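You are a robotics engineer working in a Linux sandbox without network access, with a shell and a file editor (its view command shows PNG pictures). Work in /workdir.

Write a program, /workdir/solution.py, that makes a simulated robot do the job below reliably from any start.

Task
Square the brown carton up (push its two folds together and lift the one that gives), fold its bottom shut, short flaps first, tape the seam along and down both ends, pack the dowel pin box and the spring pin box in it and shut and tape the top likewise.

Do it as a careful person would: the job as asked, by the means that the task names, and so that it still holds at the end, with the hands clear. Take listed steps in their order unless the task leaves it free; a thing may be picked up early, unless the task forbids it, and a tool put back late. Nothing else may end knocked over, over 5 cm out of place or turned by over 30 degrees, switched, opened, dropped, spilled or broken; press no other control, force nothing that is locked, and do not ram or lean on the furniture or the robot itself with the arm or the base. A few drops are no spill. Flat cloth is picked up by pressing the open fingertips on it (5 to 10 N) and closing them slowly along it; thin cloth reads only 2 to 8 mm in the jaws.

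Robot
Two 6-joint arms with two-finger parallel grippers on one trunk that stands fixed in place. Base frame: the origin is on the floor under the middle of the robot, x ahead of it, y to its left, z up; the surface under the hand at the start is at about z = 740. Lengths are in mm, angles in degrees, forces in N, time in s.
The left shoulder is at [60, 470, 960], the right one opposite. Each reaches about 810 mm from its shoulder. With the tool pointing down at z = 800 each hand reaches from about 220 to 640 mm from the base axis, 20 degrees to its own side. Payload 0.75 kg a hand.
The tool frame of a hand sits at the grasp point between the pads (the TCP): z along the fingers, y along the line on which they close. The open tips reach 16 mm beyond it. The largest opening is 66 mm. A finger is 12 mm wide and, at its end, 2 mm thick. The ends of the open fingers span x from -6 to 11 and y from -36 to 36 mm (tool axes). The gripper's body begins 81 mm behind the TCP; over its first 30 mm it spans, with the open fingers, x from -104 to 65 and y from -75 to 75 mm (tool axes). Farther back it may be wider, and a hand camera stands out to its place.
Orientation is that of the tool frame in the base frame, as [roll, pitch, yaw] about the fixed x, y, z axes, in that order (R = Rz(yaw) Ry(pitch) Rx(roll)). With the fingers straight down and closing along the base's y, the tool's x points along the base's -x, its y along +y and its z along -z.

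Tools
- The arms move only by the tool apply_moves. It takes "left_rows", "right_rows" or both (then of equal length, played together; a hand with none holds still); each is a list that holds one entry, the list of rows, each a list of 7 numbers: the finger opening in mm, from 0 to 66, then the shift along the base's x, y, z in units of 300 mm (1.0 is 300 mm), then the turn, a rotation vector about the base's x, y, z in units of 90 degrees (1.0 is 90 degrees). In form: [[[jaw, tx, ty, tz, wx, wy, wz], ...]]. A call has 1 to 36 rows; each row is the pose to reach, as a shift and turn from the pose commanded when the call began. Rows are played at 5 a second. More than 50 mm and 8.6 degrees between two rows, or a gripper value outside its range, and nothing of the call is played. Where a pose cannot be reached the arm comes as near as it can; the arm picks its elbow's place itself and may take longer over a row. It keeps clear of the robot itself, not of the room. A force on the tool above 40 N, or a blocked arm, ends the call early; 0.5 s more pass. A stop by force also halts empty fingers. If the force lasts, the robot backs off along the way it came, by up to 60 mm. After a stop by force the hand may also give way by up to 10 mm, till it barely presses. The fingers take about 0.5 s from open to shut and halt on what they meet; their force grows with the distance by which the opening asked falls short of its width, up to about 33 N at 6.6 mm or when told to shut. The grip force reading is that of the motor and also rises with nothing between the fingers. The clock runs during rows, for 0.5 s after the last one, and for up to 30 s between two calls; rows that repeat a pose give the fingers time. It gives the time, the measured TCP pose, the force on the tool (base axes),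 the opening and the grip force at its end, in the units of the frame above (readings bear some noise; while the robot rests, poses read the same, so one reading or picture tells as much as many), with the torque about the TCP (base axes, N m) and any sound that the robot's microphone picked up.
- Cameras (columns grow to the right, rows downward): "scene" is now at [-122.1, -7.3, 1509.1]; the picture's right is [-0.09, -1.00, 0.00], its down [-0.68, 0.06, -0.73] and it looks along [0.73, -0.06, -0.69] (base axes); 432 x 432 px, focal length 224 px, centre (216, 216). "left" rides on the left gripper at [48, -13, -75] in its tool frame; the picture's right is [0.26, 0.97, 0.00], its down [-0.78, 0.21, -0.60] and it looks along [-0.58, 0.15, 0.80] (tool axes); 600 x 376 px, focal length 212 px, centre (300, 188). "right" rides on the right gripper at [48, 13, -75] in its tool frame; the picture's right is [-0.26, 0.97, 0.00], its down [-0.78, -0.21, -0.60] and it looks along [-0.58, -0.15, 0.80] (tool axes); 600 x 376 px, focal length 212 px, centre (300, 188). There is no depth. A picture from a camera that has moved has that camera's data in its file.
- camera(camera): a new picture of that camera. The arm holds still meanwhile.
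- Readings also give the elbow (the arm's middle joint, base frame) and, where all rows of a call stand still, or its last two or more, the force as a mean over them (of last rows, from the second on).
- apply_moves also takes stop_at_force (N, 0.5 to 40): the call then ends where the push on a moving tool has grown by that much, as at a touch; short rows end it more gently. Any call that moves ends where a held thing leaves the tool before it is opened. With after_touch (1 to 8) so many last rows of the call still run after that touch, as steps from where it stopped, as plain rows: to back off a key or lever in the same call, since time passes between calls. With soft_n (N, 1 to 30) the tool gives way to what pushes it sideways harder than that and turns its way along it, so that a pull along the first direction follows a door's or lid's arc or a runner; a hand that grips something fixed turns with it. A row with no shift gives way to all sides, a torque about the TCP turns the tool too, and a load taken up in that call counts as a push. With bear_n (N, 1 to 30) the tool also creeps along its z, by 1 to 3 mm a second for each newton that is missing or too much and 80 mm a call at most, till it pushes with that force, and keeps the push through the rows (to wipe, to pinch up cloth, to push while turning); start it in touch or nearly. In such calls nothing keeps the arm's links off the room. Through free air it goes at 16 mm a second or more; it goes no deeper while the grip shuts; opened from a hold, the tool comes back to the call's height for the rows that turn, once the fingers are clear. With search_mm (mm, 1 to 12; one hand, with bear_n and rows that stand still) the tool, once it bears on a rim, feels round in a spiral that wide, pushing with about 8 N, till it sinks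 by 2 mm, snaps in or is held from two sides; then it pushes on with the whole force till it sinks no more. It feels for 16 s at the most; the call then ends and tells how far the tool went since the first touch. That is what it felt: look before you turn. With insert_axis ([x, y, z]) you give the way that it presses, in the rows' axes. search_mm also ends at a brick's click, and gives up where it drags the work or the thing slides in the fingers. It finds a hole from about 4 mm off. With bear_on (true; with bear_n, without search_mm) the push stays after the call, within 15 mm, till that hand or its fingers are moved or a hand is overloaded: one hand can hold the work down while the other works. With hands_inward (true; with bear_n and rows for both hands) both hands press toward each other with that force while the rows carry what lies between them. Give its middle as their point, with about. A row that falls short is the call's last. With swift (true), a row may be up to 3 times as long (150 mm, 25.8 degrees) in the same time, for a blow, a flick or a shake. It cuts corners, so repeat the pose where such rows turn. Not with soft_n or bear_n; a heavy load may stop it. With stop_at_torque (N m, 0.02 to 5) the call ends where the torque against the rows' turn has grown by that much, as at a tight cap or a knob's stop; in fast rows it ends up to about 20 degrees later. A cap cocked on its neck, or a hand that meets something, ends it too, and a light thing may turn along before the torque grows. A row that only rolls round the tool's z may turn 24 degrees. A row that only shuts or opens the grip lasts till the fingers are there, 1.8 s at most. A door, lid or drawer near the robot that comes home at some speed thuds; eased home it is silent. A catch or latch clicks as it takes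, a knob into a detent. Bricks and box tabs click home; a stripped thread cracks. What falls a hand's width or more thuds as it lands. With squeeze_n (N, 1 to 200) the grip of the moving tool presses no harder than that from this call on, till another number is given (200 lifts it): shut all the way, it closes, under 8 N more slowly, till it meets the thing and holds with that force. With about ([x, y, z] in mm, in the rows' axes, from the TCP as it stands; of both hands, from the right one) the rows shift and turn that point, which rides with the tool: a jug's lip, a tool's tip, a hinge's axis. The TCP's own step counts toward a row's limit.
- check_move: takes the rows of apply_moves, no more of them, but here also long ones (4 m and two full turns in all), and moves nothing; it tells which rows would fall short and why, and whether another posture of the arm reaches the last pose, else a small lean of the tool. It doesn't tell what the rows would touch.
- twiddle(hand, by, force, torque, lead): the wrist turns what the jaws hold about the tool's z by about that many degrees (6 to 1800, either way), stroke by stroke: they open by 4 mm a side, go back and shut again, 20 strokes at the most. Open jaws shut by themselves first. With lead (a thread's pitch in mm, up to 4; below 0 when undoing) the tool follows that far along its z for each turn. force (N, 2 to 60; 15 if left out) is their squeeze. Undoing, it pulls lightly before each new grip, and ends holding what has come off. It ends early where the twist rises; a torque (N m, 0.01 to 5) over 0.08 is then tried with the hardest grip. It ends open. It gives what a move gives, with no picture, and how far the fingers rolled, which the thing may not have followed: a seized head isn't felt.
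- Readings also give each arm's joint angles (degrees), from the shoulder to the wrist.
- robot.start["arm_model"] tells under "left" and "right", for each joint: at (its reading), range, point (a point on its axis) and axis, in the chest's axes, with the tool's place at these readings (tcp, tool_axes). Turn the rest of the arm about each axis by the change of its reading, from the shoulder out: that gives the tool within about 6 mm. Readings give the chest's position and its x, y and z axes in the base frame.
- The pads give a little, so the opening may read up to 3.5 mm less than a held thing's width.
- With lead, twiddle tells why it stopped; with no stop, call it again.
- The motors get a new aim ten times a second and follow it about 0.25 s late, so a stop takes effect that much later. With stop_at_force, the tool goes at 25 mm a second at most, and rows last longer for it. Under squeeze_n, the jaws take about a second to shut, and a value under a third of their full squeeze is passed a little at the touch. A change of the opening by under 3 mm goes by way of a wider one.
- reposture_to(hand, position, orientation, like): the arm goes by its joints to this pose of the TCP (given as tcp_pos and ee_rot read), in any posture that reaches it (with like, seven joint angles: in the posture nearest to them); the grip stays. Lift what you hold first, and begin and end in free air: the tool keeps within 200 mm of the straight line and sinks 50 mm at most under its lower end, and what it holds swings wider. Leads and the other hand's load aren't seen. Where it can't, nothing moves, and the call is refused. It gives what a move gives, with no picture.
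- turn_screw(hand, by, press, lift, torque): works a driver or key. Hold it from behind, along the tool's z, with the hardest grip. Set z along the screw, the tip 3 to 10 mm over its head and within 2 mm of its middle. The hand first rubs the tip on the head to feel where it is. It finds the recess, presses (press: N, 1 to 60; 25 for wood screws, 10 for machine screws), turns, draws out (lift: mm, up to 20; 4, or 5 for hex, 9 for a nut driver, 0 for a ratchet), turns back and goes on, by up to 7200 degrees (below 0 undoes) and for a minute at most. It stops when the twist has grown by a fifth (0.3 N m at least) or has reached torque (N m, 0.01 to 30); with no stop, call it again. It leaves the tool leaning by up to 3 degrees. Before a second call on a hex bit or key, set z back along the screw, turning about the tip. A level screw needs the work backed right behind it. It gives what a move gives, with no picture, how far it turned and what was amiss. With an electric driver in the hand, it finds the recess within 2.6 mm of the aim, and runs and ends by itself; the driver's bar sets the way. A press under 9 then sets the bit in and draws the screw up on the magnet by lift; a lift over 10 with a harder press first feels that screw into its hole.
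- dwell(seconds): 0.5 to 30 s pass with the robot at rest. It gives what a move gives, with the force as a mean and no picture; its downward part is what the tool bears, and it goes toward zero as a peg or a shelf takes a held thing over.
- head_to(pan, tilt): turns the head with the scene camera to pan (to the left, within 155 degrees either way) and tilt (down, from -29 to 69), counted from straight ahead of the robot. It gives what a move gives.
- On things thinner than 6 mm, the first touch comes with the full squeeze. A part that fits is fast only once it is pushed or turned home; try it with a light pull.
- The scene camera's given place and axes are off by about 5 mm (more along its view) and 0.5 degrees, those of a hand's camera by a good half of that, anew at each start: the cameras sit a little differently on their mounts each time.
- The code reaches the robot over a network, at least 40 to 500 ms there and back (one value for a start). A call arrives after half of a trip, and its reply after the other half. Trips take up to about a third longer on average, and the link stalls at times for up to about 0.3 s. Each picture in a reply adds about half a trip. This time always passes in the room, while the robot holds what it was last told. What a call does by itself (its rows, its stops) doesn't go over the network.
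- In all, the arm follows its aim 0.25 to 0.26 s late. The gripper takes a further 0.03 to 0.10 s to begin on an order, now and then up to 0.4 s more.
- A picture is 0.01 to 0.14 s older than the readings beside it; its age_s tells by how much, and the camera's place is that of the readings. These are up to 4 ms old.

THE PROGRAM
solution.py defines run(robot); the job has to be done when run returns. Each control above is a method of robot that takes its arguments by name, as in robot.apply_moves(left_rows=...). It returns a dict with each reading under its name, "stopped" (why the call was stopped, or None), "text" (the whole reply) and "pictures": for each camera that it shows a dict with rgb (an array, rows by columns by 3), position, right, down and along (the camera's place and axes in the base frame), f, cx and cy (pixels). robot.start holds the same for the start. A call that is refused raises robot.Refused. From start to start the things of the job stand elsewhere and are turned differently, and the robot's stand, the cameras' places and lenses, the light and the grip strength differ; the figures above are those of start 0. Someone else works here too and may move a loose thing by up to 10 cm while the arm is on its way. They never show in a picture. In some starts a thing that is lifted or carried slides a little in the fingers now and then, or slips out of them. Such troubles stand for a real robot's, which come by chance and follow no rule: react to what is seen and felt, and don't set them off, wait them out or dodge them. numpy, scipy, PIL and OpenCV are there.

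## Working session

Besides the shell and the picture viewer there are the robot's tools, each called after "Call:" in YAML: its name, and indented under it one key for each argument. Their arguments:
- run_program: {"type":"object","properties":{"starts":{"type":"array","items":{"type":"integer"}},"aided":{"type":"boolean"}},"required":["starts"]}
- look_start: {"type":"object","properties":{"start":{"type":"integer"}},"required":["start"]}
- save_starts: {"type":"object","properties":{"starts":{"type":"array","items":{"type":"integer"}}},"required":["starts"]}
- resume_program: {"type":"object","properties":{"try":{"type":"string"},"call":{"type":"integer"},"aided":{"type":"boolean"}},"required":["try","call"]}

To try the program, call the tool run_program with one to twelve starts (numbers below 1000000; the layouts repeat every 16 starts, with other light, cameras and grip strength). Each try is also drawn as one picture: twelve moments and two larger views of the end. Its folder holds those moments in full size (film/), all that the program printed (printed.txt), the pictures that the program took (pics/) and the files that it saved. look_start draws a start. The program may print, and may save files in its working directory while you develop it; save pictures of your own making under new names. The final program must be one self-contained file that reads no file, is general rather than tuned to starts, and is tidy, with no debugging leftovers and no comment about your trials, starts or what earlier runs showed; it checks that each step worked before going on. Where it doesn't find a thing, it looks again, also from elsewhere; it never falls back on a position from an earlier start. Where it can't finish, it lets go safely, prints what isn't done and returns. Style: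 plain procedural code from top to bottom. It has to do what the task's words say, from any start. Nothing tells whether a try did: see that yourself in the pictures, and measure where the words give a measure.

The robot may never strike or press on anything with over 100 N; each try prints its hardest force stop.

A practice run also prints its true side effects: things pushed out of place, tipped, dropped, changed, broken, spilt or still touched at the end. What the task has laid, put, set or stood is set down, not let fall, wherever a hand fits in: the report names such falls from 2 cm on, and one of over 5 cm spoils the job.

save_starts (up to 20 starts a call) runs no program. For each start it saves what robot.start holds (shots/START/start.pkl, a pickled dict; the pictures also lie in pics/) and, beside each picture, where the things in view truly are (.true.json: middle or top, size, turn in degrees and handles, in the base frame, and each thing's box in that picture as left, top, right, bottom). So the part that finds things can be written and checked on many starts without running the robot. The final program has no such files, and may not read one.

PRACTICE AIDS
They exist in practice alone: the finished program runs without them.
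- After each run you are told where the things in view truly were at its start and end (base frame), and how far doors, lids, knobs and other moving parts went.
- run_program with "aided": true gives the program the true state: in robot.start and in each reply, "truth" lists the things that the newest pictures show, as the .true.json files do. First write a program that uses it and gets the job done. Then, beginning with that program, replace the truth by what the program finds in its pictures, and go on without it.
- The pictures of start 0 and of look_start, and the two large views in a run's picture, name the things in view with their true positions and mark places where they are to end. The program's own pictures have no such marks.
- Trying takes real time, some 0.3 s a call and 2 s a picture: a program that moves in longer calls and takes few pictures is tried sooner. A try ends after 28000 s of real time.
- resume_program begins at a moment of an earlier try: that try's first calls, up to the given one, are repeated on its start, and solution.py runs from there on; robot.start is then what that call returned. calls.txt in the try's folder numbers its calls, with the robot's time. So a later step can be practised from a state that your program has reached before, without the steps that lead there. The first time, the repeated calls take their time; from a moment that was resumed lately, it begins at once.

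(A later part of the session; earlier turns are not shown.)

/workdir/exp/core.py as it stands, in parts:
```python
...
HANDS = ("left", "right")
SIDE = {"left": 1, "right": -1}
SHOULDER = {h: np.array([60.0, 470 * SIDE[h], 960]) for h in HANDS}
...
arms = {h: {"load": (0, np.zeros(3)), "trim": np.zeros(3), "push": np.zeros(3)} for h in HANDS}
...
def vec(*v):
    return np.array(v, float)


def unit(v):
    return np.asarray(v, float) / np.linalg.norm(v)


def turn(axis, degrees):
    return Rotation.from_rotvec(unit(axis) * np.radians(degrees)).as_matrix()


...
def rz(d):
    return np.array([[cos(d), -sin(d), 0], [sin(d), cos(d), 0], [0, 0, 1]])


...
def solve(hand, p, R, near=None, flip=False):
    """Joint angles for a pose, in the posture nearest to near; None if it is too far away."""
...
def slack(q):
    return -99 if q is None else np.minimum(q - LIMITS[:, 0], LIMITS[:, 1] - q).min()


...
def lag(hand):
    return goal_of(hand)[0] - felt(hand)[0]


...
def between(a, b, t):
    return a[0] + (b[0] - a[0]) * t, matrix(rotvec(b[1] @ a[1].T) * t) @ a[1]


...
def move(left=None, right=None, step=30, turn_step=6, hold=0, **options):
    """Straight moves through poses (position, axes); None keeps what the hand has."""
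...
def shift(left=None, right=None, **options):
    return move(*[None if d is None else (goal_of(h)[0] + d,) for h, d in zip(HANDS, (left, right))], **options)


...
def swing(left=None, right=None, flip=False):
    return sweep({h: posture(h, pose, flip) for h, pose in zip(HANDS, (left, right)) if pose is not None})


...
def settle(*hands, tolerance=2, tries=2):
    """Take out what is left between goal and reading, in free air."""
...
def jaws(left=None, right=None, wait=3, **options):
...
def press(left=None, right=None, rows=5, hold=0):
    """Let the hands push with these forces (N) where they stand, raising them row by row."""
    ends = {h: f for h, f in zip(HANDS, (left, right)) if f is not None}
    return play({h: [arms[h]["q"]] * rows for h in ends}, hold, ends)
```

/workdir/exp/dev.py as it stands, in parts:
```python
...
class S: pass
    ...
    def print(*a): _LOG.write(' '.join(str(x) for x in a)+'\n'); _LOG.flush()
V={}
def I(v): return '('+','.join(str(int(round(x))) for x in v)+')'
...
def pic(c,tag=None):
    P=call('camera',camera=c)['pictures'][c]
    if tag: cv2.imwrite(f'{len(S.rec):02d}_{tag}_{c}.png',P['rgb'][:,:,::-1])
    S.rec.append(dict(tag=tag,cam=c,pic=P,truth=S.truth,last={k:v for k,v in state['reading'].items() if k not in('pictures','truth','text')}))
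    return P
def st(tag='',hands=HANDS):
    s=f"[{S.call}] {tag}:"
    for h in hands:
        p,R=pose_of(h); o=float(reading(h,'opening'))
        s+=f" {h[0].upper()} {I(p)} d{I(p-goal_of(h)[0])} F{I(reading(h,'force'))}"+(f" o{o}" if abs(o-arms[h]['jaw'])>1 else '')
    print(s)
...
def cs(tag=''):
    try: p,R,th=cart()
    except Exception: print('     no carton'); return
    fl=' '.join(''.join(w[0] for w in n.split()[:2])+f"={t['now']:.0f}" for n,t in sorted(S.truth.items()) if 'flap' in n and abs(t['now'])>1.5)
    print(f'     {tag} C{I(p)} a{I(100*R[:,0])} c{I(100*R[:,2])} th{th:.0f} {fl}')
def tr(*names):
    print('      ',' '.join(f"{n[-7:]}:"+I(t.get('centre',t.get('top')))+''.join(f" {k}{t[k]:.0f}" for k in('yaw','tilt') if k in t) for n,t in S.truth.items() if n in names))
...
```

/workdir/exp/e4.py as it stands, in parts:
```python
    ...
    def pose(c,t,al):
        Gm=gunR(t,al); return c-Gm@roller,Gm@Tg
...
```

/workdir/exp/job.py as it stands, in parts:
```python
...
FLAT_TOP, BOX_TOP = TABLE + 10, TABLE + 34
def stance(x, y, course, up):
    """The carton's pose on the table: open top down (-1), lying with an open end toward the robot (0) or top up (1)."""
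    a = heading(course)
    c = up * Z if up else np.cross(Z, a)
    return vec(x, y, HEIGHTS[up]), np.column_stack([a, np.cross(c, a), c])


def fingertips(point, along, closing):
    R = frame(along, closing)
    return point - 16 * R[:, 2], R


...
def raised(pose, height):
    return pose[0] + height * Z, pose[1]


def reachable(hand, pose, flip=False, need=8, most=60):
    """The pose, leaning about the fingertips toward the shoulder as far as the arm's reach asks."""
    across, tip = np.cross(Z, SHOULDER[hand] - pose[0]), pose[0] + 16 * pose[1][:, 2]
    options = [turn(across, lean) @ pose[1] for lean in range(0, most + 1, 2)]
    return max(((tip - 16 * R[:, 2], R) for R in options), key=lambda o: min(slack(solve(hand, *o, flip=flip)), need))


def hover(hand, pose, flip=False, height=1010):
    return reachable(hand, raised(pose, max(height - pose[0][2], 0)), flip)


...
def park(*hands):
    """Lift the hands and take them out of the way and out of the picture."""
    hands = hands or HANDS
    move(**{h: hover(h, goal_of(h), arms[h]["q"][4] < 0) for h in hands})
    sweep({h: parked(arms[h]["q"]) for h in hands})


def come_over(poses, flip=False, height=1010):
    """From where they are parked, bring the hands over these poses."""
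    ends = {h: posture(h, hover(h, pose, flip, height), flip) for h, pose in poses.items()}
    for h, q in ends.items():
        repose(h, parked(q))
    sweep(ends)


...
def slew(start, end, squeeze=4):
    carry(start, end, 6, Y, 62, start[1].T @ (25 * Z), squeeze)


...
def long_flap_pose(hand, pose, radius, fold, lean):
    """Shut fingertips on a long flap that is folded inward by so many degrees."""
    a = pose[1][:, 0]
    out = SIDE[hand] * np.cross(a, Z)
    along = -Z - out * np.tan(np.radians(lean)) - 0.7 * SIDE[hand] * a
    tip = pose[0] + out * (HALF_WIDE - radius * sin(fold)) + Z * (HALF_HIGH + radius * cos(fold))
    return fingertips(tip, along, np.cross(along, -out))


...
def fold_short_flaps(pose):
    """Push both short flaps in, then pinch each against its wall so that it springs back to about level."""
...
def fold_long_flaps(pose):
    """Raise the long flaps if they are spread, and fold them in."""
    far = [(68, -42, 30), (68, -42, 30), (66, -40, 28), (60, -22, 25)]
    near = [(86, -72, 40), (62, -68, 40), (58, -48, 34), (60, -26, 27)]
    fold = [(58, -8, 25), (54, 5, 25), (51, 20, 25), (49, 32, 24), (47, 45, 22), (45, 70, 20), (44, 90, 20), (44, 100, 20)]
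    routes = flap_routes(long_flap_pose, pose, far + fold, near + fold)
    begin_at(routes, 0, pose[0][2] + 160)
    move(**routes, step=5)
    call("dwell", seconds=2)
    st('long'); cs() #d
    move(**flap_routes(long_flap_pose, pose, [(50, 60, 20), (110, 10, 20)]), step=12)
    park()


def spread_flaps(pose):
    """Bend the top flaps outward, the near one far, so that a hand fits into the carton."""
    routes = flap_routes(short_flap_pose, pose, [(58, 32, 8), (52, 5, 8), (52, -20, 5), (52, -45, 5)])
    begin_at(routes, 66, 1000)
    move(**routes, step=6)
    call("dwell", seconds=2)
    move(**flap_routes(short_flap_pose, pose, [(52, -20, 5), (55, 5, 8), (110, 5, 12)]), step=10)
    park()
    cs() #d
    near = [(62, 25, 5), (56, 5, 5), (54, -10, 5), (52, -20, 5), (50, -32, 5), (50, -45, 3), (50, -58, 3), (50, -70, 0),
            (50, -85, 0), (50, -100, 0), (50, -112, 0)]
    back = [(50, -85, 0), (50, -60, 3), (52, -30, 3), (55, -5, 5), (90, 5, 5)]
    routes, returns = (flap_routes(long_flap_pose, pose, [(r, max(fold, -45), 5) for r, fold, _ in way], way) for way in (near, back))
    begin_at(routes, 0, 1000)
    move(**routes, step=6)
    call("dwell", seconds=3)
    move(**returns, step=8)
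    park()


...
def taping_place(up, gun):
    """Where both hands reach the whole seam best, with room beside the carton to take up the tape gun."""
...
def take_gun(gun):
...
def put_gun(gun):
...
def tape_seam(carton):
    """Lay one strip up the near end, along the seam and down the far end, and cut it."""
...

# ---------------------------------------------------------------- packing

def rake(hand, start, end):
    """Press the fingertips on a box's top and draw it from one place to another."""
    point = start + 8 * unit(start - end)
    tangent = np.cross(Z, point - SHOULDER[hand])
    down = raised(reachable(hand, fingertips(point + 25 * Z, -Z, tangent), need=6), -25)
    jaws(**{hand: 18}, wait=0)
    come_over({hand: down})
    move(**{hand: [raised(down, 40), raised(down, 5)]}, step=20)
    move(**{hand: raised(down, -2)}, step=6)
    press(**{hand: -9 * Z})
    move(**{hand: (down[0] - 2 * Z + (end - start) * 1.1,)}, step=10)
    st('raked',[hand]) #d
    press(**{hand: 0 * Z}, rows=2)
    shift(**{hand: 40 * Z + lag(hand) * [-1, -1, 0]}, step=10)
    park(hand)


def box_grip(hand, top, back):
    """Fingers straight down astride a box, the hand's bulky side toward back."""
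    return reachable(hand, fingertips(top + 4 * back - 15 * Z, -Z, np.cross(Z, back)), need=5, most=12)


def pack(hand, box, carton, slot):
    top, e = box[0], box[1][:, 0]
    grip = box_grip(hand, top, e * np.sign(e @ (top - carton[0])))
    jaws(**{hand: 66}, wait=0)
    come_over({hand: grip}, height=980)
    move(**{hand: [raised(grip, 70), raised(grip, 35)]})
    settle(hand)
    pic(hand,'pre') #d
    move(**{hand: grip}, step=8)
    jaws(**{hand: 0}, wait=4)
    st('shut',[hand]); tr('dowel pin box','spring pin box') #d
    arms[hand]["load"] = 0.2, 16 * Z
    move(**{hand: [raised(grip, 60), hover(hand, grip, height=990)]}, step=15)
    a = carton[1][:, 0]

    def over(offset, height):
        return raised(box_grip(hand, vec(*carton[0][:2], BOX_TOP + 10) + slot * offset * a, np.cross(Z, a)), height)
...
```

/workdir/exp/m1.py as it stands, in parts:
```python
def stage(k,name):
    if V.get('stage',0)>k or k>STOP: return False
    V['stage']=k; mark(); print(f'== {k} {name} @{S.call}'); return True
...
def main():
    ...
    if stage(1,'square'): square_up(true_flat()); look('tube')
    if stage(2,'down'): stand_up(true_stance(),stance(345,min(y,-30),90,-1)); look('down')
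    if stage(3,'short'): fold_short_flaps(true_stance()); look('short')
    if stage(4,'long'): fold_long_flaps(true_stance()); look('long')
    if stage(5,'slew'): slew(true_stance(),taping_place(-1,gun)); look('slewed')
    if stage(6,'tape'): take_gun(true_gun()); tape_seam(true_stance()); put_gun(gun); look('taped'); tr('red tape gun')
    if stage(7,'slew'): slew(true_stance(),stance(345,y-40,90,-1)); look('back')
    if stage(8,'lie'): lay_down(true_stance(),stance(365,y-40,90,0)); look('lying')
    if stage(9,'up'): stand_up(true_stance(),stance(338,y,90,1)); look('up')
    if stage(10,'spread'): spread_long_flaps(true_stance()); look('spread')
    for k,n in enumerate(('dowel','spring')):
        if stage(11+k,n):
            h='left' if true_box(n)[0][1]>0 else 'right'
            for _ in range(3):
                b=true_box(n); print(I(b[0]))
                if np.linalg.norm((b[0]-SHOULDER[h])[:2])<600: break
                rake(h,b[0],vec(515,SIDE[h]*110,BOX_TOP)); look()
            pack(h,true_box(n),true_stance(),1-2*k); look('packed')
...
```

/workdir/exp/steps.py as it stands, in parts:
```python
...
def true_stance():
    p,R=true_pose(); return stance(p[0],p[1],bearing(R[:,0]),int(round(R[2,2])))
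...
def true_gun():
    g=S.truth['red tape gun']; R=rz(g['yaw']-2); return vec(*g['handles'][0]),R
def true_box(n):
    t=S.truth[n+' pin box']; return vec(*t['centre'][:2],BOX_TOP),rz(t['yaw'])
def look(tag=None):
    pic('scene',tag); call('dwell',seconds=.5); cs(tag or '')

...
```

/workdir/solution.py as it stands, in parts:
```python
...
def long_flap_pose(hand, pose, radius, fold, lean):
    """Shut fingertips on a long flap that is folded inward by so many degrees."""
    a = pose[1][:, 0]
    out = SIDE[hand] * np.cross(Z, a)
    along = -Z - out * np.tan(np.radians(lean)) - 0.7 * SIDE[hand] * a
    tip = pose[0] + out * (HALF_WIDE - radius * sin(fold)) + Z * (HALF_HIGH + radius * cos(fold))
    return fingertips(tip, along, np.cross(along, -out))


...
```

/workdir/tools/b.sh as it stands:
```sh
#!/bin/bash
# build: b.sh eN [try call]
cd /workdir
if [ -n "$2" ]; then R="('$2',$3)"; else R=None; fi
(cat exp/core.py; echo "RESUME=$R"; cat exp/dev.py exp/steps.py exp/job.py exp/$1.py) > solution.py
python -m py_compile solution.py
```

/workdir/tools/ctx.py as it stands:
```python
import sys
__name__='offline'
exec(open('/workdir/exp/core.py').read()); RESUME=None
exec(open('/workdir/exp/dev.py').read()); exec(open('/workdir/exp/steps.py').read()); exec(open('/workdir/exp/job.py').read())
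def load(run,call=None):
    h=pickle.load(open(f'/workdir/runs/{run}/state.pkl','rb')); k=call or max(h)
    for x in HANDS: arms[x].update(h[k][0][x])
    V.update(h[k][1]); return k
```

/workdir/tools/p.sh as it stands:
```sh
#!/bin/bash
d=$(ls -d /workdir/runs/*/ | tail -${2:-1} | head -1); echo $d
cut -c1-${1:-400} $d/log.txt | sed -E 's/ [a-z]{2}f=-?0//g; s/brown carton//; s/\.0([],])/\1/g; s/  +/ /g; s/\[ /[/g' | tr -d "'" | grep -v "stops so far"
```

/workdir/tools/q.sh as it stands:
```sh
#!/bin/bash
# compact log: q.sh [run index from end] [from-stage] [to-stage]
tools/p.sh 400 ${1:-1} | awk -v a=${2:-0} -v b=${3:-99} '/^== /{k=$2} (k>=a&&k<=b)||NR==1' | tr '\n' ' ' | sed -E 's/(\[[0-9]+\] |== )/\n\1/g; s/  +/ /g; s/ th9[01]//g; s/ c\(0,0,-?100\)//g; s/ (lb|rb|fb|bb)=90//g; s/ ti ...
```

```bash
cd /workdir; python - <<'EOF'
j=open('exp/job.py').read()
j=j.replace("out = SIDE[hand] * np.cross(a, Z)\n    along","out = SIDE[hand] * np.cross(Z, a)\n    along")
j=j.replace("pose, far + fold, near + fold)","pose, near + fold, far + fold)")
j=j.replace("pose, [(r, max(fold, -45), 5) for r, fold, _ in way], way) for way","pose, way, [(r, max(fold, -45), 5) for r, fold, _ in way]) for way")
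a=j.index('# ---------------------------------------------------------------- packing')
j=j[:a]+'''# ---------------------------------------------------------------- packing

HAND_SHAPE = np.array([[x, y, -72] for x in (-20, 20) for y in range(-78, 79, 26)]
                      + [[x, y, z] for x, z in ((65, -70), (65, -95), (-70, -95), (-120, -95), (-120, -140)) for y in (-28, 28)]
                      + [[x, y, z] for x in (-38, 38) for y in (-38, 38) for z in (-125, -165, -205)], float)
FINGER_SHAPE = np.array([[x, y, z] for x, y, z in product((-8, 8), (-38, 38), (16, -5))], float)
BOX_OUTLINE = np.array([[x, y, -15] for x in (-55, -27, 0, 27, 55) for y in (-22.5, 0, 22.5)], float)


def clearance(pose, shape, blocks):
    """The least distance of a shape's points from blocks, each given by its pose and two corners."""
    points = pose[0] + shape @ pose[1].T
    least = 99
    for (p, R), low, high in blocks:
        local = (points - p) @ R
        beyond = np.maximum(np.array(low) - local, local - high)
        least = min(least, (np.linalg.norm(np.maximum(beyond, 0), axis=1) + np.minimum(beyond.max(1), 0)).min())
    return least


def gun_blocks(gun):
    return [(gun, (-55, -15, -30), (80, 15, 15)), (gun, (75, -30, -30), (190, 88, 30)), (gun, (190, -45, -30), (252, 30, 30))]


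def box_block(box):
    return box, (-55, -22.5, -34), (55, 22.5, 0)


def open_carton_blocks(carton):
    return [(carton, (-104, -74, -60), (104, 74, 60)), (carton, (-126, -96, 60), (126, 135, 122))]


def rake_poses(hand, start, end):
    """Fingertips on a box's top where it lies and where it is to be drawn to."""
    point = start + 8 * unit(start - end)
    tangent = np.cross(Z, point - SHOULDER[hand])
    first = raised(reachable(hand, fingertips(point + 25 * Z, -Z, tangent), need=6), -25)
    return first, (first[0] + 1.1 * (end - start), first[1])


def box_grip(hand, top, back, lean=0):
    """Fingers astride a box, the hand's bulky side toward back."""
    return reachable(hand, fingertips(top + 4 * back - 15 * Z, turn(back, lean) @ -Z, np.cross(Z, back)), need=5, most=12)


def plan_fetch(box, blocks):
    """Which hand takes a box, with which side, and from where it can; the worth of that plan comes first."""
    best = (-np.inf,)
    spots = [box[0]] + [vec(x, y, BOX_TOP) for x in range(455, 560, 15) for y in range(-270, 271, 20)]
    for hand, spot in product(HANDS, spots):
        way = np.linalg.norm(spot - box[0])
        if np.linalg.norm((spot - SHOULDER[hand])[:2]) > (575 if way else 598) or -way < best[0] - 90:
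            continue
        for back in (box[1][:, 0], -box[1][:, 0]):
            grip = box_grip(hand, spot, back)
            if slack(solve(hand, *grip)) < 4:
                continue
            free = [clearance(grip, HAND_SHAPE, blocks), clearance(grip, FINGER_SHAPE, blocks) + 8]
            if way:
                ends = rake_poses(hand, box[0], spot)
                for t in np.linspace(0.2, 1, 5):
                    free += [clearance((box[0] + t * (spot - box[0]), box[1]), BOX_OUTLINE, blocks) + 8,
                             clearance(between(*ends, t), HAND_SHAPE, blocks) + 8]
                free = np.array(free) - 12
            worth = 3 * min(*free, 20) + 12 * min(*free, 8) - 96 - way - 60 * (way > 0)
            if worth > best[0]:
                best = worth, hand, spot, back, min(free)
    return best


def rake(hand, start, end):
    """Press the fingertips on a box's top and draw it from one place to another."""
    first, last = rake_poses(hand, start, end)
    jaws(**{hand: 18}, wait=0)
    come_over({hand: first})
    move(**{hand: [raised(first, 40), raised(first, 5)]}, step=20)
    move(**{hand: raised(first, -2)}, step=6)
    press(**{hand: -9 * Z})
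    move(**{hand: raised(last, -2)}, step=10)
    st('raked',[hand]) #d
    press(**{hand: 0 * Z}, rows=2)
    shift(**{hand: 40 * Z + lag(hand) * [-1, -1, 0]}, step=10)
    park(hand)


def pack(hand, box, back, carton, slot):
    grip = box_grip(hand, box[0], back)
    jaws(**{hand: 66}, wait=0)
    come_over({hand: grip}, height=1000)
    move(**{hand: [reachable(hand, raised(grip, 120)), raised(grip, 70), raised(grip, 35)]})
    settle(hand)
    pic(hand,'pre') #d
    move(**{hand: grip}, step=8)
    jaws(**{hand: 0}, wait=4)
    st('shut',[hand]); tr('dowel pin box','spring pin box') #d
    arms[hand]["load"] = 0.2, 16 * Z
    move(**{hand: [raised(grip, 60), hover(hand, grip, height=1000)]}, step=15)
    a = carton[1][:, 0]
    near = np.cross(Z, a)

    def over(offset, height):
        return raised(box_grip(hand, vec(*carton[0][:2], BOX_TOP + 12) + slot * offset * a, near, -6 * slot), height)

    swing(**{hand: hover(hand, over(30, 0), height=1000)})
    move(**{hand: reachable(hand, over(30, 125), need=5)}, step=15)
    settle(hand)
    st('enter',[hand]); tr('dowel pin box','spring pin box'); cs(); pic(hand,'enter') #d
    for w in ((32, 70), (34, 35), (34, 12), (30, 5), (30, -2)):
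        move(**{hand: over(*w)}, step=8)
        st(str(w),[hand]); tr('dowel pin box','spring pin box'); cs() #d
    arms[hand]["load"] = 0, np.zeros(3)
    jaws(**{hand: 51}, wait=3)
    move(**{hand: reachable(hand, over(30, 125), need=5)}, step=12)
    park(hand)
    tr('dowel pin box','spring pin box'); cs() #d
'''
open('exp/job.py','w').write(j)
EOF
cat > tools/t3.py <<'EOF'
exec(open('/workdir/tools/ctx.py').read())
import json,glob,time,builtins
def layout(s):
    T={}
    for f in glob.glob(f'/workdir/shots/{s}/pics/*.true.json'):
        for t in json.load(open(f))['things']: T[t['name']]=t
    g=T.get('red tape gun',dict(centre=[415,239],yaw=2)); gun=vec(g['centre'][0]-93,g['centre'][1]-20,769),rz(g['yaw']-2)
    return gun,[(vec(*T[n+' pin box']['centre'][:2],BOX_TOP),rz(T[n+' pin box']['yaw'])) for n in('dowel','spring')]
print(turn(vec(-1,0,0),-6)@-Z)
for s in range(16):
    gun,B=layout(s); y=min(-10,gun[0][1]-240); c=stance(345,y,90,1); t=time.time()
    fixed=gun_blocks(gun)+open_carton_blocks(c)
    P=[plan_fetch(B[k],fixed+[box_block(B[1-k])]) for k in(0,1)]; k=int(P[1][0]>P[0][0]); Q=plan_fetch(B[1-k],fixed)
    f=lambda b,p:f"{I(b[0][:2])}->{p[1][0]} {I(p[2][:2])} w{p[0]:.0f} free{p[4]:.0f}" if len(p)>1 else 'none'
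    print(s,y,f(B[k],P[k]),'|',f(B[1-k],Q),f'{time.time()-t:.0f}s')
EOF
python tools/t3.py
```

```text
[ 0.   0.1 -1. ]
0 -21.0 (580,-133)->r (545,-170) w-51 free30 | (597,88)->l (500,130) w-391 free-9 6s
1 -121.0 (625,-216)->r (545,-270) w-97 free30 | (626,-119)->r (545,-270) w-198 free11 5s
2 -21.0 (483,-173)->r (483,-173) w-58 free3 | (593,161)->r (545,-170) w-345 free16 6s
3 -10 (632,224)->l (545,230) w-87 free65 | (548,-23)->r (545,-170) w-190 free8 5s
4 -10 (554,-173)->r (554,-173) w60 free42 | (615,125)->l (530,150) w-190 free4 3s
5 -21.0 (627,-136)->r (545,-170) w-99 free16 | (586,10)->r (545,-210) w-412 free-2 7s
6 -21.0 (637,-62)->r (545,-170) w-144 free19 | (590,51)->l (515,130) w-262 free0 6s
7 -10 (618,151)->l (545,170) w-75 free23 | (618,-65)->r (545,-170) w-136 free17 4s
8 -21.0 (585,-167)->r (545,-170) w-41 free20 | (594,82)->l (515,130) w-246 free0 6s
9 -10 (597,-150)->r (545,-170) w-56 free30 | (655,101)->l (545,170) w-130 free26 4s
10 -10 (638,197)->l (545,190) w-108 free15 | (631,62)->l (545,170) w-138 free21 4s
11 -10 (597,185)->l (545,190) w-52 free42 | (570,-1)->r (545,-210) w-354 free1 6s
12 -10 (575,235)->l (575,235) w60 free73 | (608,69)->l (545,170) w-119 free22 3s
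13 -10 (577,-148)->r (545,-170) w-39 free21 | (599,84)->l (530,150) w-171 free5 5s
14 -10 (610,-81)->r (545,-190) w-127 free23 | (625,68)->l (545,170) w-130 free25 4s
15 -10 (588,194)->l (588,194) w60 free34 | (557,-144)->r (557,-144) w60 free52 2s
```

```bash
cd /workdir; python - <<'EOF'
j=open('exp/job.py').read()
j=j.replace('''    return [(carton, (-104, -74, -60), (104, 74, 60)), (carton, (-126, -96, 60), (126, 135, 122))]''','''    return [(carton, (-104, -74, -60), (104, 74, 60)), (carton, (-100, -94, 85), (100, 135, 122)),
            (carton, (-124, -70, 85), (124, 70, 118)), (carton, (-112, -84, 60), (112, 110, 85))]''')
a=j.index('def rake_poses'); b=j.index('def box_grip')
j=j[:a]+'''def rake_pose(hand, top):
    """Fingertips on a box's top, leaning as far as the reach asks."""
    tangent = np.cross(Z, top - SHOULDER[hand])
    return raised(reachable(hand, fingertips(top + 25 * Z, -Z, tangent), need=6), -25)


'''+j[b:]
j=j.replace('''    for hand, spot in product(HANDS, spots):
        way = np.linalg.norm(spot - box[0])
        if np.linalg.norm((spot - SHOULDER[hand])[:2]) > (575 if way else 598) or -way < best[0] - 90:
            continue''','''    rakes = {h: rake_pose(h, box[0]) for h in HANDS}
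    for hand, spot in product(HANDS, spots):
        way = np.linalg.norm(spot - box[0])
        far = [np.linalg.norm((p - SHOULDER[hand])[:2]) for p in (box[0], spot)]
        if far[0] > 715 or far[1] > (575 if way else 598) or way > 180 or -way < best[0]:
            continue''')
j=j.replace('''                ends = rake_poses(hand, box[0], spot)
''','')
j=j.replace("clearance(between(*ends, t), HAND_SHAPE, blocks) + 8]","clearance((rakes[hand][0] + t * (spot - box[0]), rakes[hand][1]), HAND_SHAPE, blocks) + 8]")
j=j.replace("    first, last = rake_poses(hand, start, end)\n","    first = rake_pose(hand, start)\n    last = first[0] + 1.1 * (end - start), first[1]\n")
open('exp/job.py','w').write(j)
EOF
sed -i 's/y=min(-10,gun\[0\]\[1\]-240); c=stance(345/y=min(-10,gun[0][1]-255); c=stance(340/; /^print(turn/d' tools/t3.py; python tools/t3.py
```

```text
0 -36.0 (580,-133)->r (545,-170) w-51 free43 | (597,88)->l (500,110) w-244 free1 2s
1 -136.0 (625,-216)->r (545,-210) w-80 free23 | (626,-119)->r (545,-170) w-145 free7 2s
2 -36.0 (483,-173)->r (483,-173) w17 free8 | (593,161)->l (545,170) w-565 free-24 1s
3 -10 (632,224)->l (545,230) w-87 free69 | (548,-23)->r (530,-150) w-150 free13 1s
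4 -10 (554,-173)->r (554,-173) w60 free61 | (615,125)->l (530,150) w-112 free12 1s
5 -36.0 (627,-136)->r (545,-170) w-89 free36 | (586,10)->l (500,110) w-313 free-2 1s
6 -36.0 (637,-62)->r (545,-170) w-142 free26 | (590,51)->l (500,110) w-184 free5 1s
7 -10 (618,151)->l (545,170) w-75 free41 | (618,-65)->r (545,-170) w-128 free32 1s
8 -36.0 (585,-167)->r (545,-170) w-40 free35 | (594,82)->l (500,130) w-226 free2 1s
9 -10 (597,-150)->r (545,-170) w-56 free44 | (655,101)->l (545,170) w-130 free39 1s
10 -10 (638,197)->l (545,190) w-108 free15 | (631,62)->l (530,150) w-134 free27 1s
11 -10 (597,185)->l (545,190) w-52 free63 | (570,-1)->l (530,150) w-199 free8 1s
12 -10 (575,235)->l (575,235) w60 free73 | (608,69)->l (530,150) w-112 free22 0s
13 -10 (577,-148)->r (545,-170) w-39 free38 | (599,84)->l (530,150) w-95 free21 1s
14 -10 (610,-81)->r (545,-170) w-110 free32 | (625,68)->l (530,150) w-125 free23 1s
15 -10 (588,194)->l (588,194) w60 free34 | (557,-144)->r (557,-144) w60 free61 0s
```

```bash
cd /workdir; python - <<'EOF'
m=open('exp/m1.py').read()
a=m.index("    if stage(10,")
m=m[:a]+'''    if stage(10,'spread'): spread_flaps(true_stance()); look('spread')
    for k in range(2):
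        if stage(11+k,'box'):
            for _ in range(4):
                c=true_stance(); todo=[n for n in('dowel','spring') if np.linalg.norm((true_box(n)[0]-c[0])[:2])>90]
                fixed=gun_blocks(true_gun())+open_carton_blocks(c)
                (w,h,spot,back,free),n=max(((plan_fetch(true_box(n),fixed+[box_block(true_box(o)) for o in todo if o!=n]),n) for n in todo),key=lambda o:o[0][0])
                b=true_box(n); print('  ',n,I(b[0]),h,I(spot),round(w),round(free))
                if np.linalg.norm(spot-b[0])<1: break
                rake(h,b[0],spot); look()
            if k==0: V['slot']=SIDE[h]
            pack(h,b,back,c,V['slot']*(1-2*k)); look('packed')
    if stage(13,'short'): fold_short_flaps(true_stance()); look('short')
    if stage(14,'long'): fold_long_flaps(true_stance()); look('long')
    if stage(15,'slew'): slew(true_stance(),taping_place(1,true_gun()),7); look('slewed')
    if stage(16,'tape'): take_gun(true_gun()); tape_seam(true_stance()); put_gun(gun); look('taped'); tr('red tape gun')
    if stage(17,'end'): pass
'''
m=m.replace("y=min(-10,gun[0][1]-240)","y=min(-10,gun[0][1]-255)").replace("stance(338,y,90,1)","stance(332,y,85,1)").replace("y-40","y-25")
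open('exp/m1.py','w').write(m)
EOF
tools/b.sh m1 runs/075_start0 136
```

```text
(no output)
```

Call:
resume_program:
  try: "runs/075_start0"
  call: 136
  aided: true

```text
start 0: the program ran to its end; ended at 900 s after 348 calls; force stops 0; side effects: none; picture: runs/076_start0/film.png
truly, at the start (base frame, mm): dowel pin box middle [597.0, 88.0, 757.0], turned 96.0 degrees; brown carton inside top [357.0, -32.0, 813.0], turned -101.0 degrees; spring pin box middle [580.0, -133.0, 757.0], turned 153.0 degrees; brown carton back wall middle [374.0, -177.0, 751.0], turned to 178.0 degrees (shut 90.0, open 0.0); brown carton back top flap middle [459.0, -194.0, 751.0], turned to 0.0 degrees (shut 90.0, open 0.0); brown carton back bottom flap middle [289.0, -161.0, 751.0], turned to 0.0 degrees (shut 90.0, open 0.0); red tape gun middle [415.0, 239.0, 769.0], turned 2.0 degrees; brown carton left bottom flap middle [326.0, 5.0, 748.0], turned to 0.0 degrees (shut 90.0, open 0.0); brown carton left wall middle [407.0, -10.0, 748.0], turned to 2.0 degrees (shut 90.0, open 0.0); brown carton front bottom flap middle [316.0, -24.0, 742.0], turned to 0.0 degrees (shut 90.0, open 0.0); brown carton front top flap middle [486.0, -56.0, 742.0], turned to 0.0 degrees (shut 90.0, open 0.0); brown carton left top flap middle [487.0, -26.0, 748.0], turned to 0.0 degrees (shut 90.0, open 0.0)
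truly, at the end (base frame, mm): brown carton middle [384.0, -39.0, 792.0], turned -136.0 degrees; dowel pin box middle [348.0, 23.0, 763.0], turned -44.0 degrees; brown carton inside top [334.0, 12.0, 748.0], turned -136.0 degrees; red tape gun middle [422.0, 231.0, 769.0], turned -2.0 degrees; brown carton left top flap middle [381.0, 55.0, 834.0], turned to 98.1 degrees (shut 90.0, open 0.0); brown carton left wall middle [405.0, 81.0, 792.0], turned to 87.2 degrees (shut 90.0, open 0.0); brown carton back top flap middle [304.0, 34.0, 843.0], turned to 90.3 degrees (shut 90.0, open 0.0); long pillar middle [682.0, -536.0, 792.0], turned 90.0 degrees; thumb nut middle [622.0, -536.0, 756.0], turned 90.0 degrees; brown carton back wall middle [280.0, 60.0, 792.0], turned to 92.8 degrees (shut 90.0, open 0.0); brown carton front top flap middle [359.0, -14.0, 843.0], turned to 90.3 degrees (shut 90.0, open 0.0); brown carton left bottom flap middle [381.0, 55.0, 745.0], turned to 89.7 degrees (shut 90.0, open 0.0); feed roller middle [502.0, -592.0, 759.0], turned 90.0 degrees; feed roller middle [562.0, -592.0, 759.0], turned 90.0 degrees
truly, parts that move: brown carton back wall turns from 90 (shut) to 0 (open) degrees: 178 at the start, 90 to 178 on the way, 92.8 at the end; brown carton back top flap turns from 90 (shut) to 0 (open) degrees: 0 at the start, -100.6 to 90.6 on the way, 90.3 at the end; brown carton back bottom flap turns from 90 (shut) to 0 (open) degrees: 0 at the start, 0 to 90.6 on the way, 90 at the end; brown carton left bottom flap turns from 90 (shut) to 0 (open) degrees: 0 at the start, 0 to 96.9 on the way, 89.7 at the end; brown carton left wall turns from 90 (shut) to 0 (open) degrees: 2 at the start, 2 to 90 on the way, 87.2 at the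 end; brown carton front bottom flap turns from 90 (shut) to 0 (open) degrees: 0 at the start, 0 to 90.5 on the way, 90 at the end; brown carton front top flap turns from 90 (shut) to 0 (open) degrees: 0 at the start, -37.2 to 90.6 on the way, 90.3 at the end; brown carton left top flap turns from 90 (shut) to 0 (open) degrees: 0 at the start, -37.1 to 164.8 on the way, 98.1 at the end
```

```bash
cd /workdir; tools/q.sh 1 | cut -c1-230 | awk 'NR>14' | head -90
```

```text
[173] brace: R (239,-83,903) d(-1,1,0) F(-4,-10,-2) C(328,-1,861) a(70,71,0) th87 bb=91 lb=97 rb=99 ~rip, rip 
[174] (105, -8, 41) felt(102,-5,4) true(94,1,11) al36 gz(-5,4) 
[175] (111, -8, 38) felt(109,-6,2) true(100,0,11) al33 gz(-5,4) 
[176] (117, -8, 38) felt(121,-4,-7) true(116,5,-2) al36 gz(-4,4) 
[177] (120, -17, 8) felt(118,-1,-16) true(116,7,-17) al8 gz(-2,4) ~rip 
[178] (104, -17, 8) felt(111,-5,-18) true(116,11,-22) al9 gz(1,2) ~rip 
[179] (102, -32, 8) felt(106,-3,-32) true(116,29,-44) al12 gz(7,0) 
[180] (102, -32, 8) felt(102,-3,-33) true(116,40,-47) al12 gz(12,-1) 
[181] (102, -32, 8) felt(97,-2,-33) true(116,52,-48) al13 gz(16,-1) 
[182] (102, -32, 8) felt(92,-2,-33) true(116,61,-47) al13 gz(20,-2) 
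[183] (102, -52, 8) felt(91,-5,-51) true(115,64,-66) al12 gz(21,-2) ~snap 
[185] (112, -50, 78) felt(108,-3,-46) true(134,60,-26) al86 gz(6,20) 
[186] (100, 110, 60, 200) felt(76,196,112) true(72,197,116) al59 gz(-5,2) taped C(321,0,861) a(59,81,0) th87 lb=97 rb=99 ape gun:(426,231,769) yaw-2 
== 7 slew @200 room [14, 22] [0 F15 g217 th87 w(0,0,5)] [3 F-3 g217 th87 w(0,0,4)] [6 F2 g219 th87 w(0,0,4)] [8 F1 g218 th87 w(0,0,4)] (-16,-1,-1) back C(330,-62,861) a(-7,100,0) th87 lb=97 rb=99 
== 8 lie @220 room [14, 20] [0 F28 g214 th87 w(0,0,1)] [3 F14 g214 th87 w(0,0,3)] [6 F17 g212 th87 w(1,1,6)] [9 F16 g213 th87 w(4,0,7)] [12 F16 g213 th87 w(6,0,6)] [14 F17 g212 th87 w(4,0,6)] (-2,3,5) lying C(358,-62,813) a(-12,99
== 9 up @248 room False [-54, -25, 13, -54] (95,17,133,-99,58,66) (45,32,76,17,59,-46) 
[253] hook: R (284,-77,927) d(1,-1,-1) F(-2,-2,-8) C(365,-61,820) a(-12,99,0) c(-98,-12,13) th87 lb=97 rb=98 
[254] shut: R (285,-76,930) d(2,1,1) F(0,-1,0) o2.0 C(358,-62,831) a(-15,99,-5) c(-93,-12,34) th87 lb=97 rb=98 
[257] : R (327,-53,969) d(1,-1,0) F(-4,-11,-1) o2.4 C(360,-59,848) a(-10,99,-9) c(-75,-1,66) th87 lb=97 rb=98 
[261] : R (376,-45,926) d(0,0,1) F(-9,-11,-3) o2.4 C(322,-53,809) a(-1,100,-6) c(-16,6,98) th87 lb=97 rb=98 
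[262] end: R (404,-47,904) d(-1,1,2) F(-11,-11,-1) o2.4 C(331,-53,798) a(-2,100,-4) c(1,4,100) th87 lb=97 rb=98 up C(331,-52,792) a(-2,100,0) th87 rb=98 
== 10 spread @268 C(330,-59,792) a(-1,100,0) th87 lt=-18 rb=97 rt=-18 spread C(343,-60,792) a(-7,100,0) th87 bt=-57 ft=-19 lb=96 lt=-18 rb=97 rt=-18 
== 11 box @294 spring (580,-133,774) right (545,-170,774) -51 26 
[301] raked: R (540,-172,793) d(0,3,5) F(15,12,4) C(343,-60,792) a(-7,100,0) th87 bt=-57 ft=-19 lt=-18 rb=97 rt=-18 spring (542,-170,774) right (542,-170,774) 60 35 
[316] shut: R (544,-174,773) d(-1,-2,-2) F(-18,-12,4) o45.4 (597,88,757) yaw96 (541,-173,757) yaw154 
[319] enter: R (342,-90,912) d(0,-2,0) F(2,4,2) o45.4 (597,88,757) yaw96 (349,-93,896) yaw5 tilt11 C(343,-60,792) a(-7,100,0) th87 bt=-57 ft=-19 lb=96 lt=-18 rb=97 rt=-18 
[321] (32, 70): R (341,-90,856) d(-1,0,-1) F(1,3,3) o45.4 (597,88,757) yaw96 (348,-94,841) yaw6 tilt11 C(343,-60,792) a(-7,100,0) th87 bt=-57 ft=-19 lb=96 lt=-18 rb=97 rt=-18 
[322] (34, 35): R (342,-92,822) d(1,0,0) F(2,3,3) o45.5 (597,88,757) yaw96 (350,-95,807) yaw6 tilt11 C(343,-60,792) a(-7,100,0) th87 bt=-57 ft=-19 lb=96 lt=-18 rb=97 rt=-18 
[323] (34, 12): R (343,-94,798) d(1,-2,-1) F(2,2,2) o45.5 (597,88,757) yaw96 (350,-97,783) yaw6 tilt11 C(343,-60,792) a(-7,100,0) th87 bt=-57 ft=-19 lb=96 lt=-18 rb=97 rt=-18 
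[324] (30, 5): R (342,-90,792) d(0,-2,0) F(-8,-12,0) o45.5 (597,88,757) yaw96 (349,-93,777) yaw6 tilt11 C(343,-60,792) a(-7,100,0) th87 bt=-57 ft=-19 lb=96 lt=-18 rb=97 rt=-18 
[325] (30, -2): R (343,-87,787) d(1,1,2) F(0,0,3) o45.5 (597,88,757) yaw96 (350,-90,772) yaw6 tilt11 C(343,-60,792) a(-7,100,0) th87 bt=-57 ft=-19 lb=96 lt=-18 rb=95 rt=-18 (597,88,757) yaw96 (351,-93,764) yaw6 C(343,-60,792) a(-7
== 12 box @331 dowel (597,88,774) left (485,90,774) -273 0 
[338] raked: L (475,98,791) d(5,5,4) F(15,-8,4) C(336,-65,792) a(-12,99,0) th87 bt=-56 ft=-14 lt=-17 rt=-18 dowel (483,95,774) left (483,95,774) 37 12 
[353] shut: L (486,90,775) d(2,-1,0) F(-11,11,4) o44.7 (482,95,757) yaw107 (345,-97,764) yaw9 
[356] enter: L (328,-38,912) d(0,-2,0) F(-12,22,-8) o44.5 (333,-42,894) yaw6 tilt3 (345,-97,764) yaw9 C(336,-65,792) a(-12,99,0) th87 bt=-56 ft=-14 lb=94 lt=-17 rt=-18 
[358] (32, 70): L (328,-36,854) d(0,-1,-3) F(-3,4,-1) o44.5 (332,-39,835) yaw7 tilt3 (345,-97,764) yaw9 C(336,-65,792) a(-12,99,0) th87 bt=-56 ft=-14 lb=94 lt=-17 rt=-18 
[359] (34, 35): L (329,-33,821) d(2,-1,-1) F(2,-4,1) o44.5 (334,-37,803) yaw7 tilt3 (345,-97,764) yaw9 C(336,-65,792) a(-12,99,0) th87 bt=-56 ft=-14 lb=94 lt=-17 rt=-18 
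[360] (34, 12): L (330,-33,798) d(3,0,0) F(2,-4,1) o44.5 (335,-37,780) yaw7 tilt3 (345,-97,764) yaw9 C(336,-65,792) a(-12,99,0) th87 bt=-56 ft=-14 lb=94 lt=-17 rt=-18 
[361] (30, 5): L (330,-37,792) d(2,0,0) F(-13,24,-2) o44.5 (335,-41,773) yaw7 tilt3 (345,-97,764) yaw9 C(336,-65,792) a(-12,99,0) th87 bt=-56 ft=-14 lb=94 lt=-17 rt=-18 
[362] (30, -2): L (330,-37,786) d(2,0,1) F(2,-3,2) o44.5 (335,-41,767) yaw7 tilt3 (345,-97,764) yaw9 C(336,-65,792) a(-12,99,0) th87 bt=-56 ft=-14 lt=-17 rt=-18 (336,-42,763) yaw7 tilt7 (346,-101,764) yaw10 C(336,-65,792) a(-12,99
== 13 short @368 
[375] short: L (333,39,833) d(3,-4,6) F(-6,8,4) R (357,-165,833) d(0,6,5) F(-3,-2,7) C(336,-65,792) a(-12,99,0) th87 bt=-56 ft=-14 lt=110 rt=123 
[379] STOP stopped in row 3 (left hand): the held thing left the tool; the commanded pose is now the 
[381] STOP stopped in row 2 (left hand): the held thing left the tool; the commanded pose is now the 
[383] pinch: L (333,38,833) d(1,0,1) F(0,2,-7) R (359,-166,832) d(1,0,1) F(3,1,-4) C(338,-70,794) a(-14,99,0) c(-1,0,100) th87 bt=-56 ft=-14 lt=165 rt=166 short C(338,-70,792) a(-13,99,0) th87 bt=-56 ft=-14 lt=98 rt=100 
== 14 long @390 
[400] long: L (310,-66,860) d(6,0,10) F(0,0,8) R (379,-67,862) d(7,8,12) F(0,-5,15) C(338,-70,792) a(-14,99,0) th87 bt=84 ft=91 lt=98 rt=100 long C(338,-70,792) a(-14,99,0) th87 bt=38 ft=50 lt=98 rt=100 
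== 15 slew @405 taping place (335,3,795) 44 12 room [11, 10] [0 F22 g217 th87 w(0,0,0)] [3 F7 g218 th87 w(0,0,1)] [6 F10 g217 th87 w(0,0,2)] [9 F5 g218 th87 w(0,0,1)] (0,4,-4) slewed C(333,4,792) a(72,69,0) th87 bt=38 ft=50 lt=98 
== 16 tape @427 
[433] gun: L (380,216,762) d(-1,1,0) F(0,0,7) o22.8 lifted 21.9 18.4 (143,45,130)(-2,0,3) lifted 21.8 32.6 (146,48,126)(-5,1,2) 
[438] (-120, 105, 60, 60) felt(-119,59,107) true(-122,56,109) al60 gz(-1,-4) hold (130,18,139)(0,-4,0) 
[445] bar: R (343,26,861) d(-5,6,11) F(-8,-2,10) C(330,9,792) a(73,69,0) th87 bt=90 ft=87 lt=98 rt=99 
[446] (-138, -55, 90) felt(-138,-2,-55) true(-139,0,-55) al90 gz(1,2) hold (138,22,135)(1,-2,2) 
[449] (-90, -55, 90) felt(-106,4,-57) true(-117,2,-56) al85 gz(-3,1) ~rip 
[450] (-90, -55, 90) felt(-102,3,-57) true(-116,1,-56) al84 gz(-2,1) 
[451] (-90, -55, 90) felt(-101,4,-57) true(-116,-2,-56) al83 gz(0,0) ~snap, rip, rip 
[452] (-85, -15, 85) felt(-100,5,-17) true(-116,-3,-13) al79 gz(-1,0) 
[453] (-90, 24, 80) felt(-85,0,23) true(-97,-7,27) al77 gz(-1,0) ~rip 
[454] (-76, -8, 75) felt(-75,-4,6) true(-83,-13,12) al72 gz(-3,-1) ~rip, rip 
[455] (-16, -8, 68) felt(-46,2,8) true(-49,-12,15) al63 gz(-2,-2) C(331,9,792) a(73,69,0) th87 bt=91 ft=90 lt=98 rt=99 ~rip, rip 
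[457] (60, -8, 48) felt(56,-6,6) true(56,-16,11) al44 gz(-3,0) 
[460] brace: R (250,-75,836) d(0,0,-1) F(-6,-13,2) C(331,9,792) a(73,69,0) th87 bt=90 ft=90 lt=98 rt=99 ~snap, rip 
[461] (105, -8, 41) felt(108,-5,3) true(108,-15,8) al38 gz(-3,0) 
[462] (111, -8, 38) felt(116,0,-10) true(119,-10,-7) al38 gz(-1,0) 
[463] (120, -17, 8) felt(115,-2,-16) true(116,-8,-16) al8 gz(-1,-1) ~rip 
[464] (104, -17, 8) felt(113,-6,-16) true(116,-9,-20) al10 gz(-1,-2) 
[465] (104, -17, 8) felt(113,-3,-18) true(116,-6,-23) al10 gz(0,-2) 
[466] (102, -32, 8) felt(112,-5,-31) true(117,-5,-37) al10 gz(0,-2) ~rip, snap, rip 
[467] (102, -52, 8) felt(112,-6,-50) true(117,-6,-56) al10 gz(0,-2) ~rip 
[469] (112, -50, 78) felt(118,-4,-44) true(132,-5,-39) al81 gz(-2,1) ~snap 
[470] (100, 110, 60, 200) felt(96,200,108) true(104,196,111) al63 gz(1,1) taped C(332,10,792) a(72,69,0) th87 bt=90 ft=90 lt=98 ape gun:(422,231,769) yaw-2 
== 17 end @484 
```

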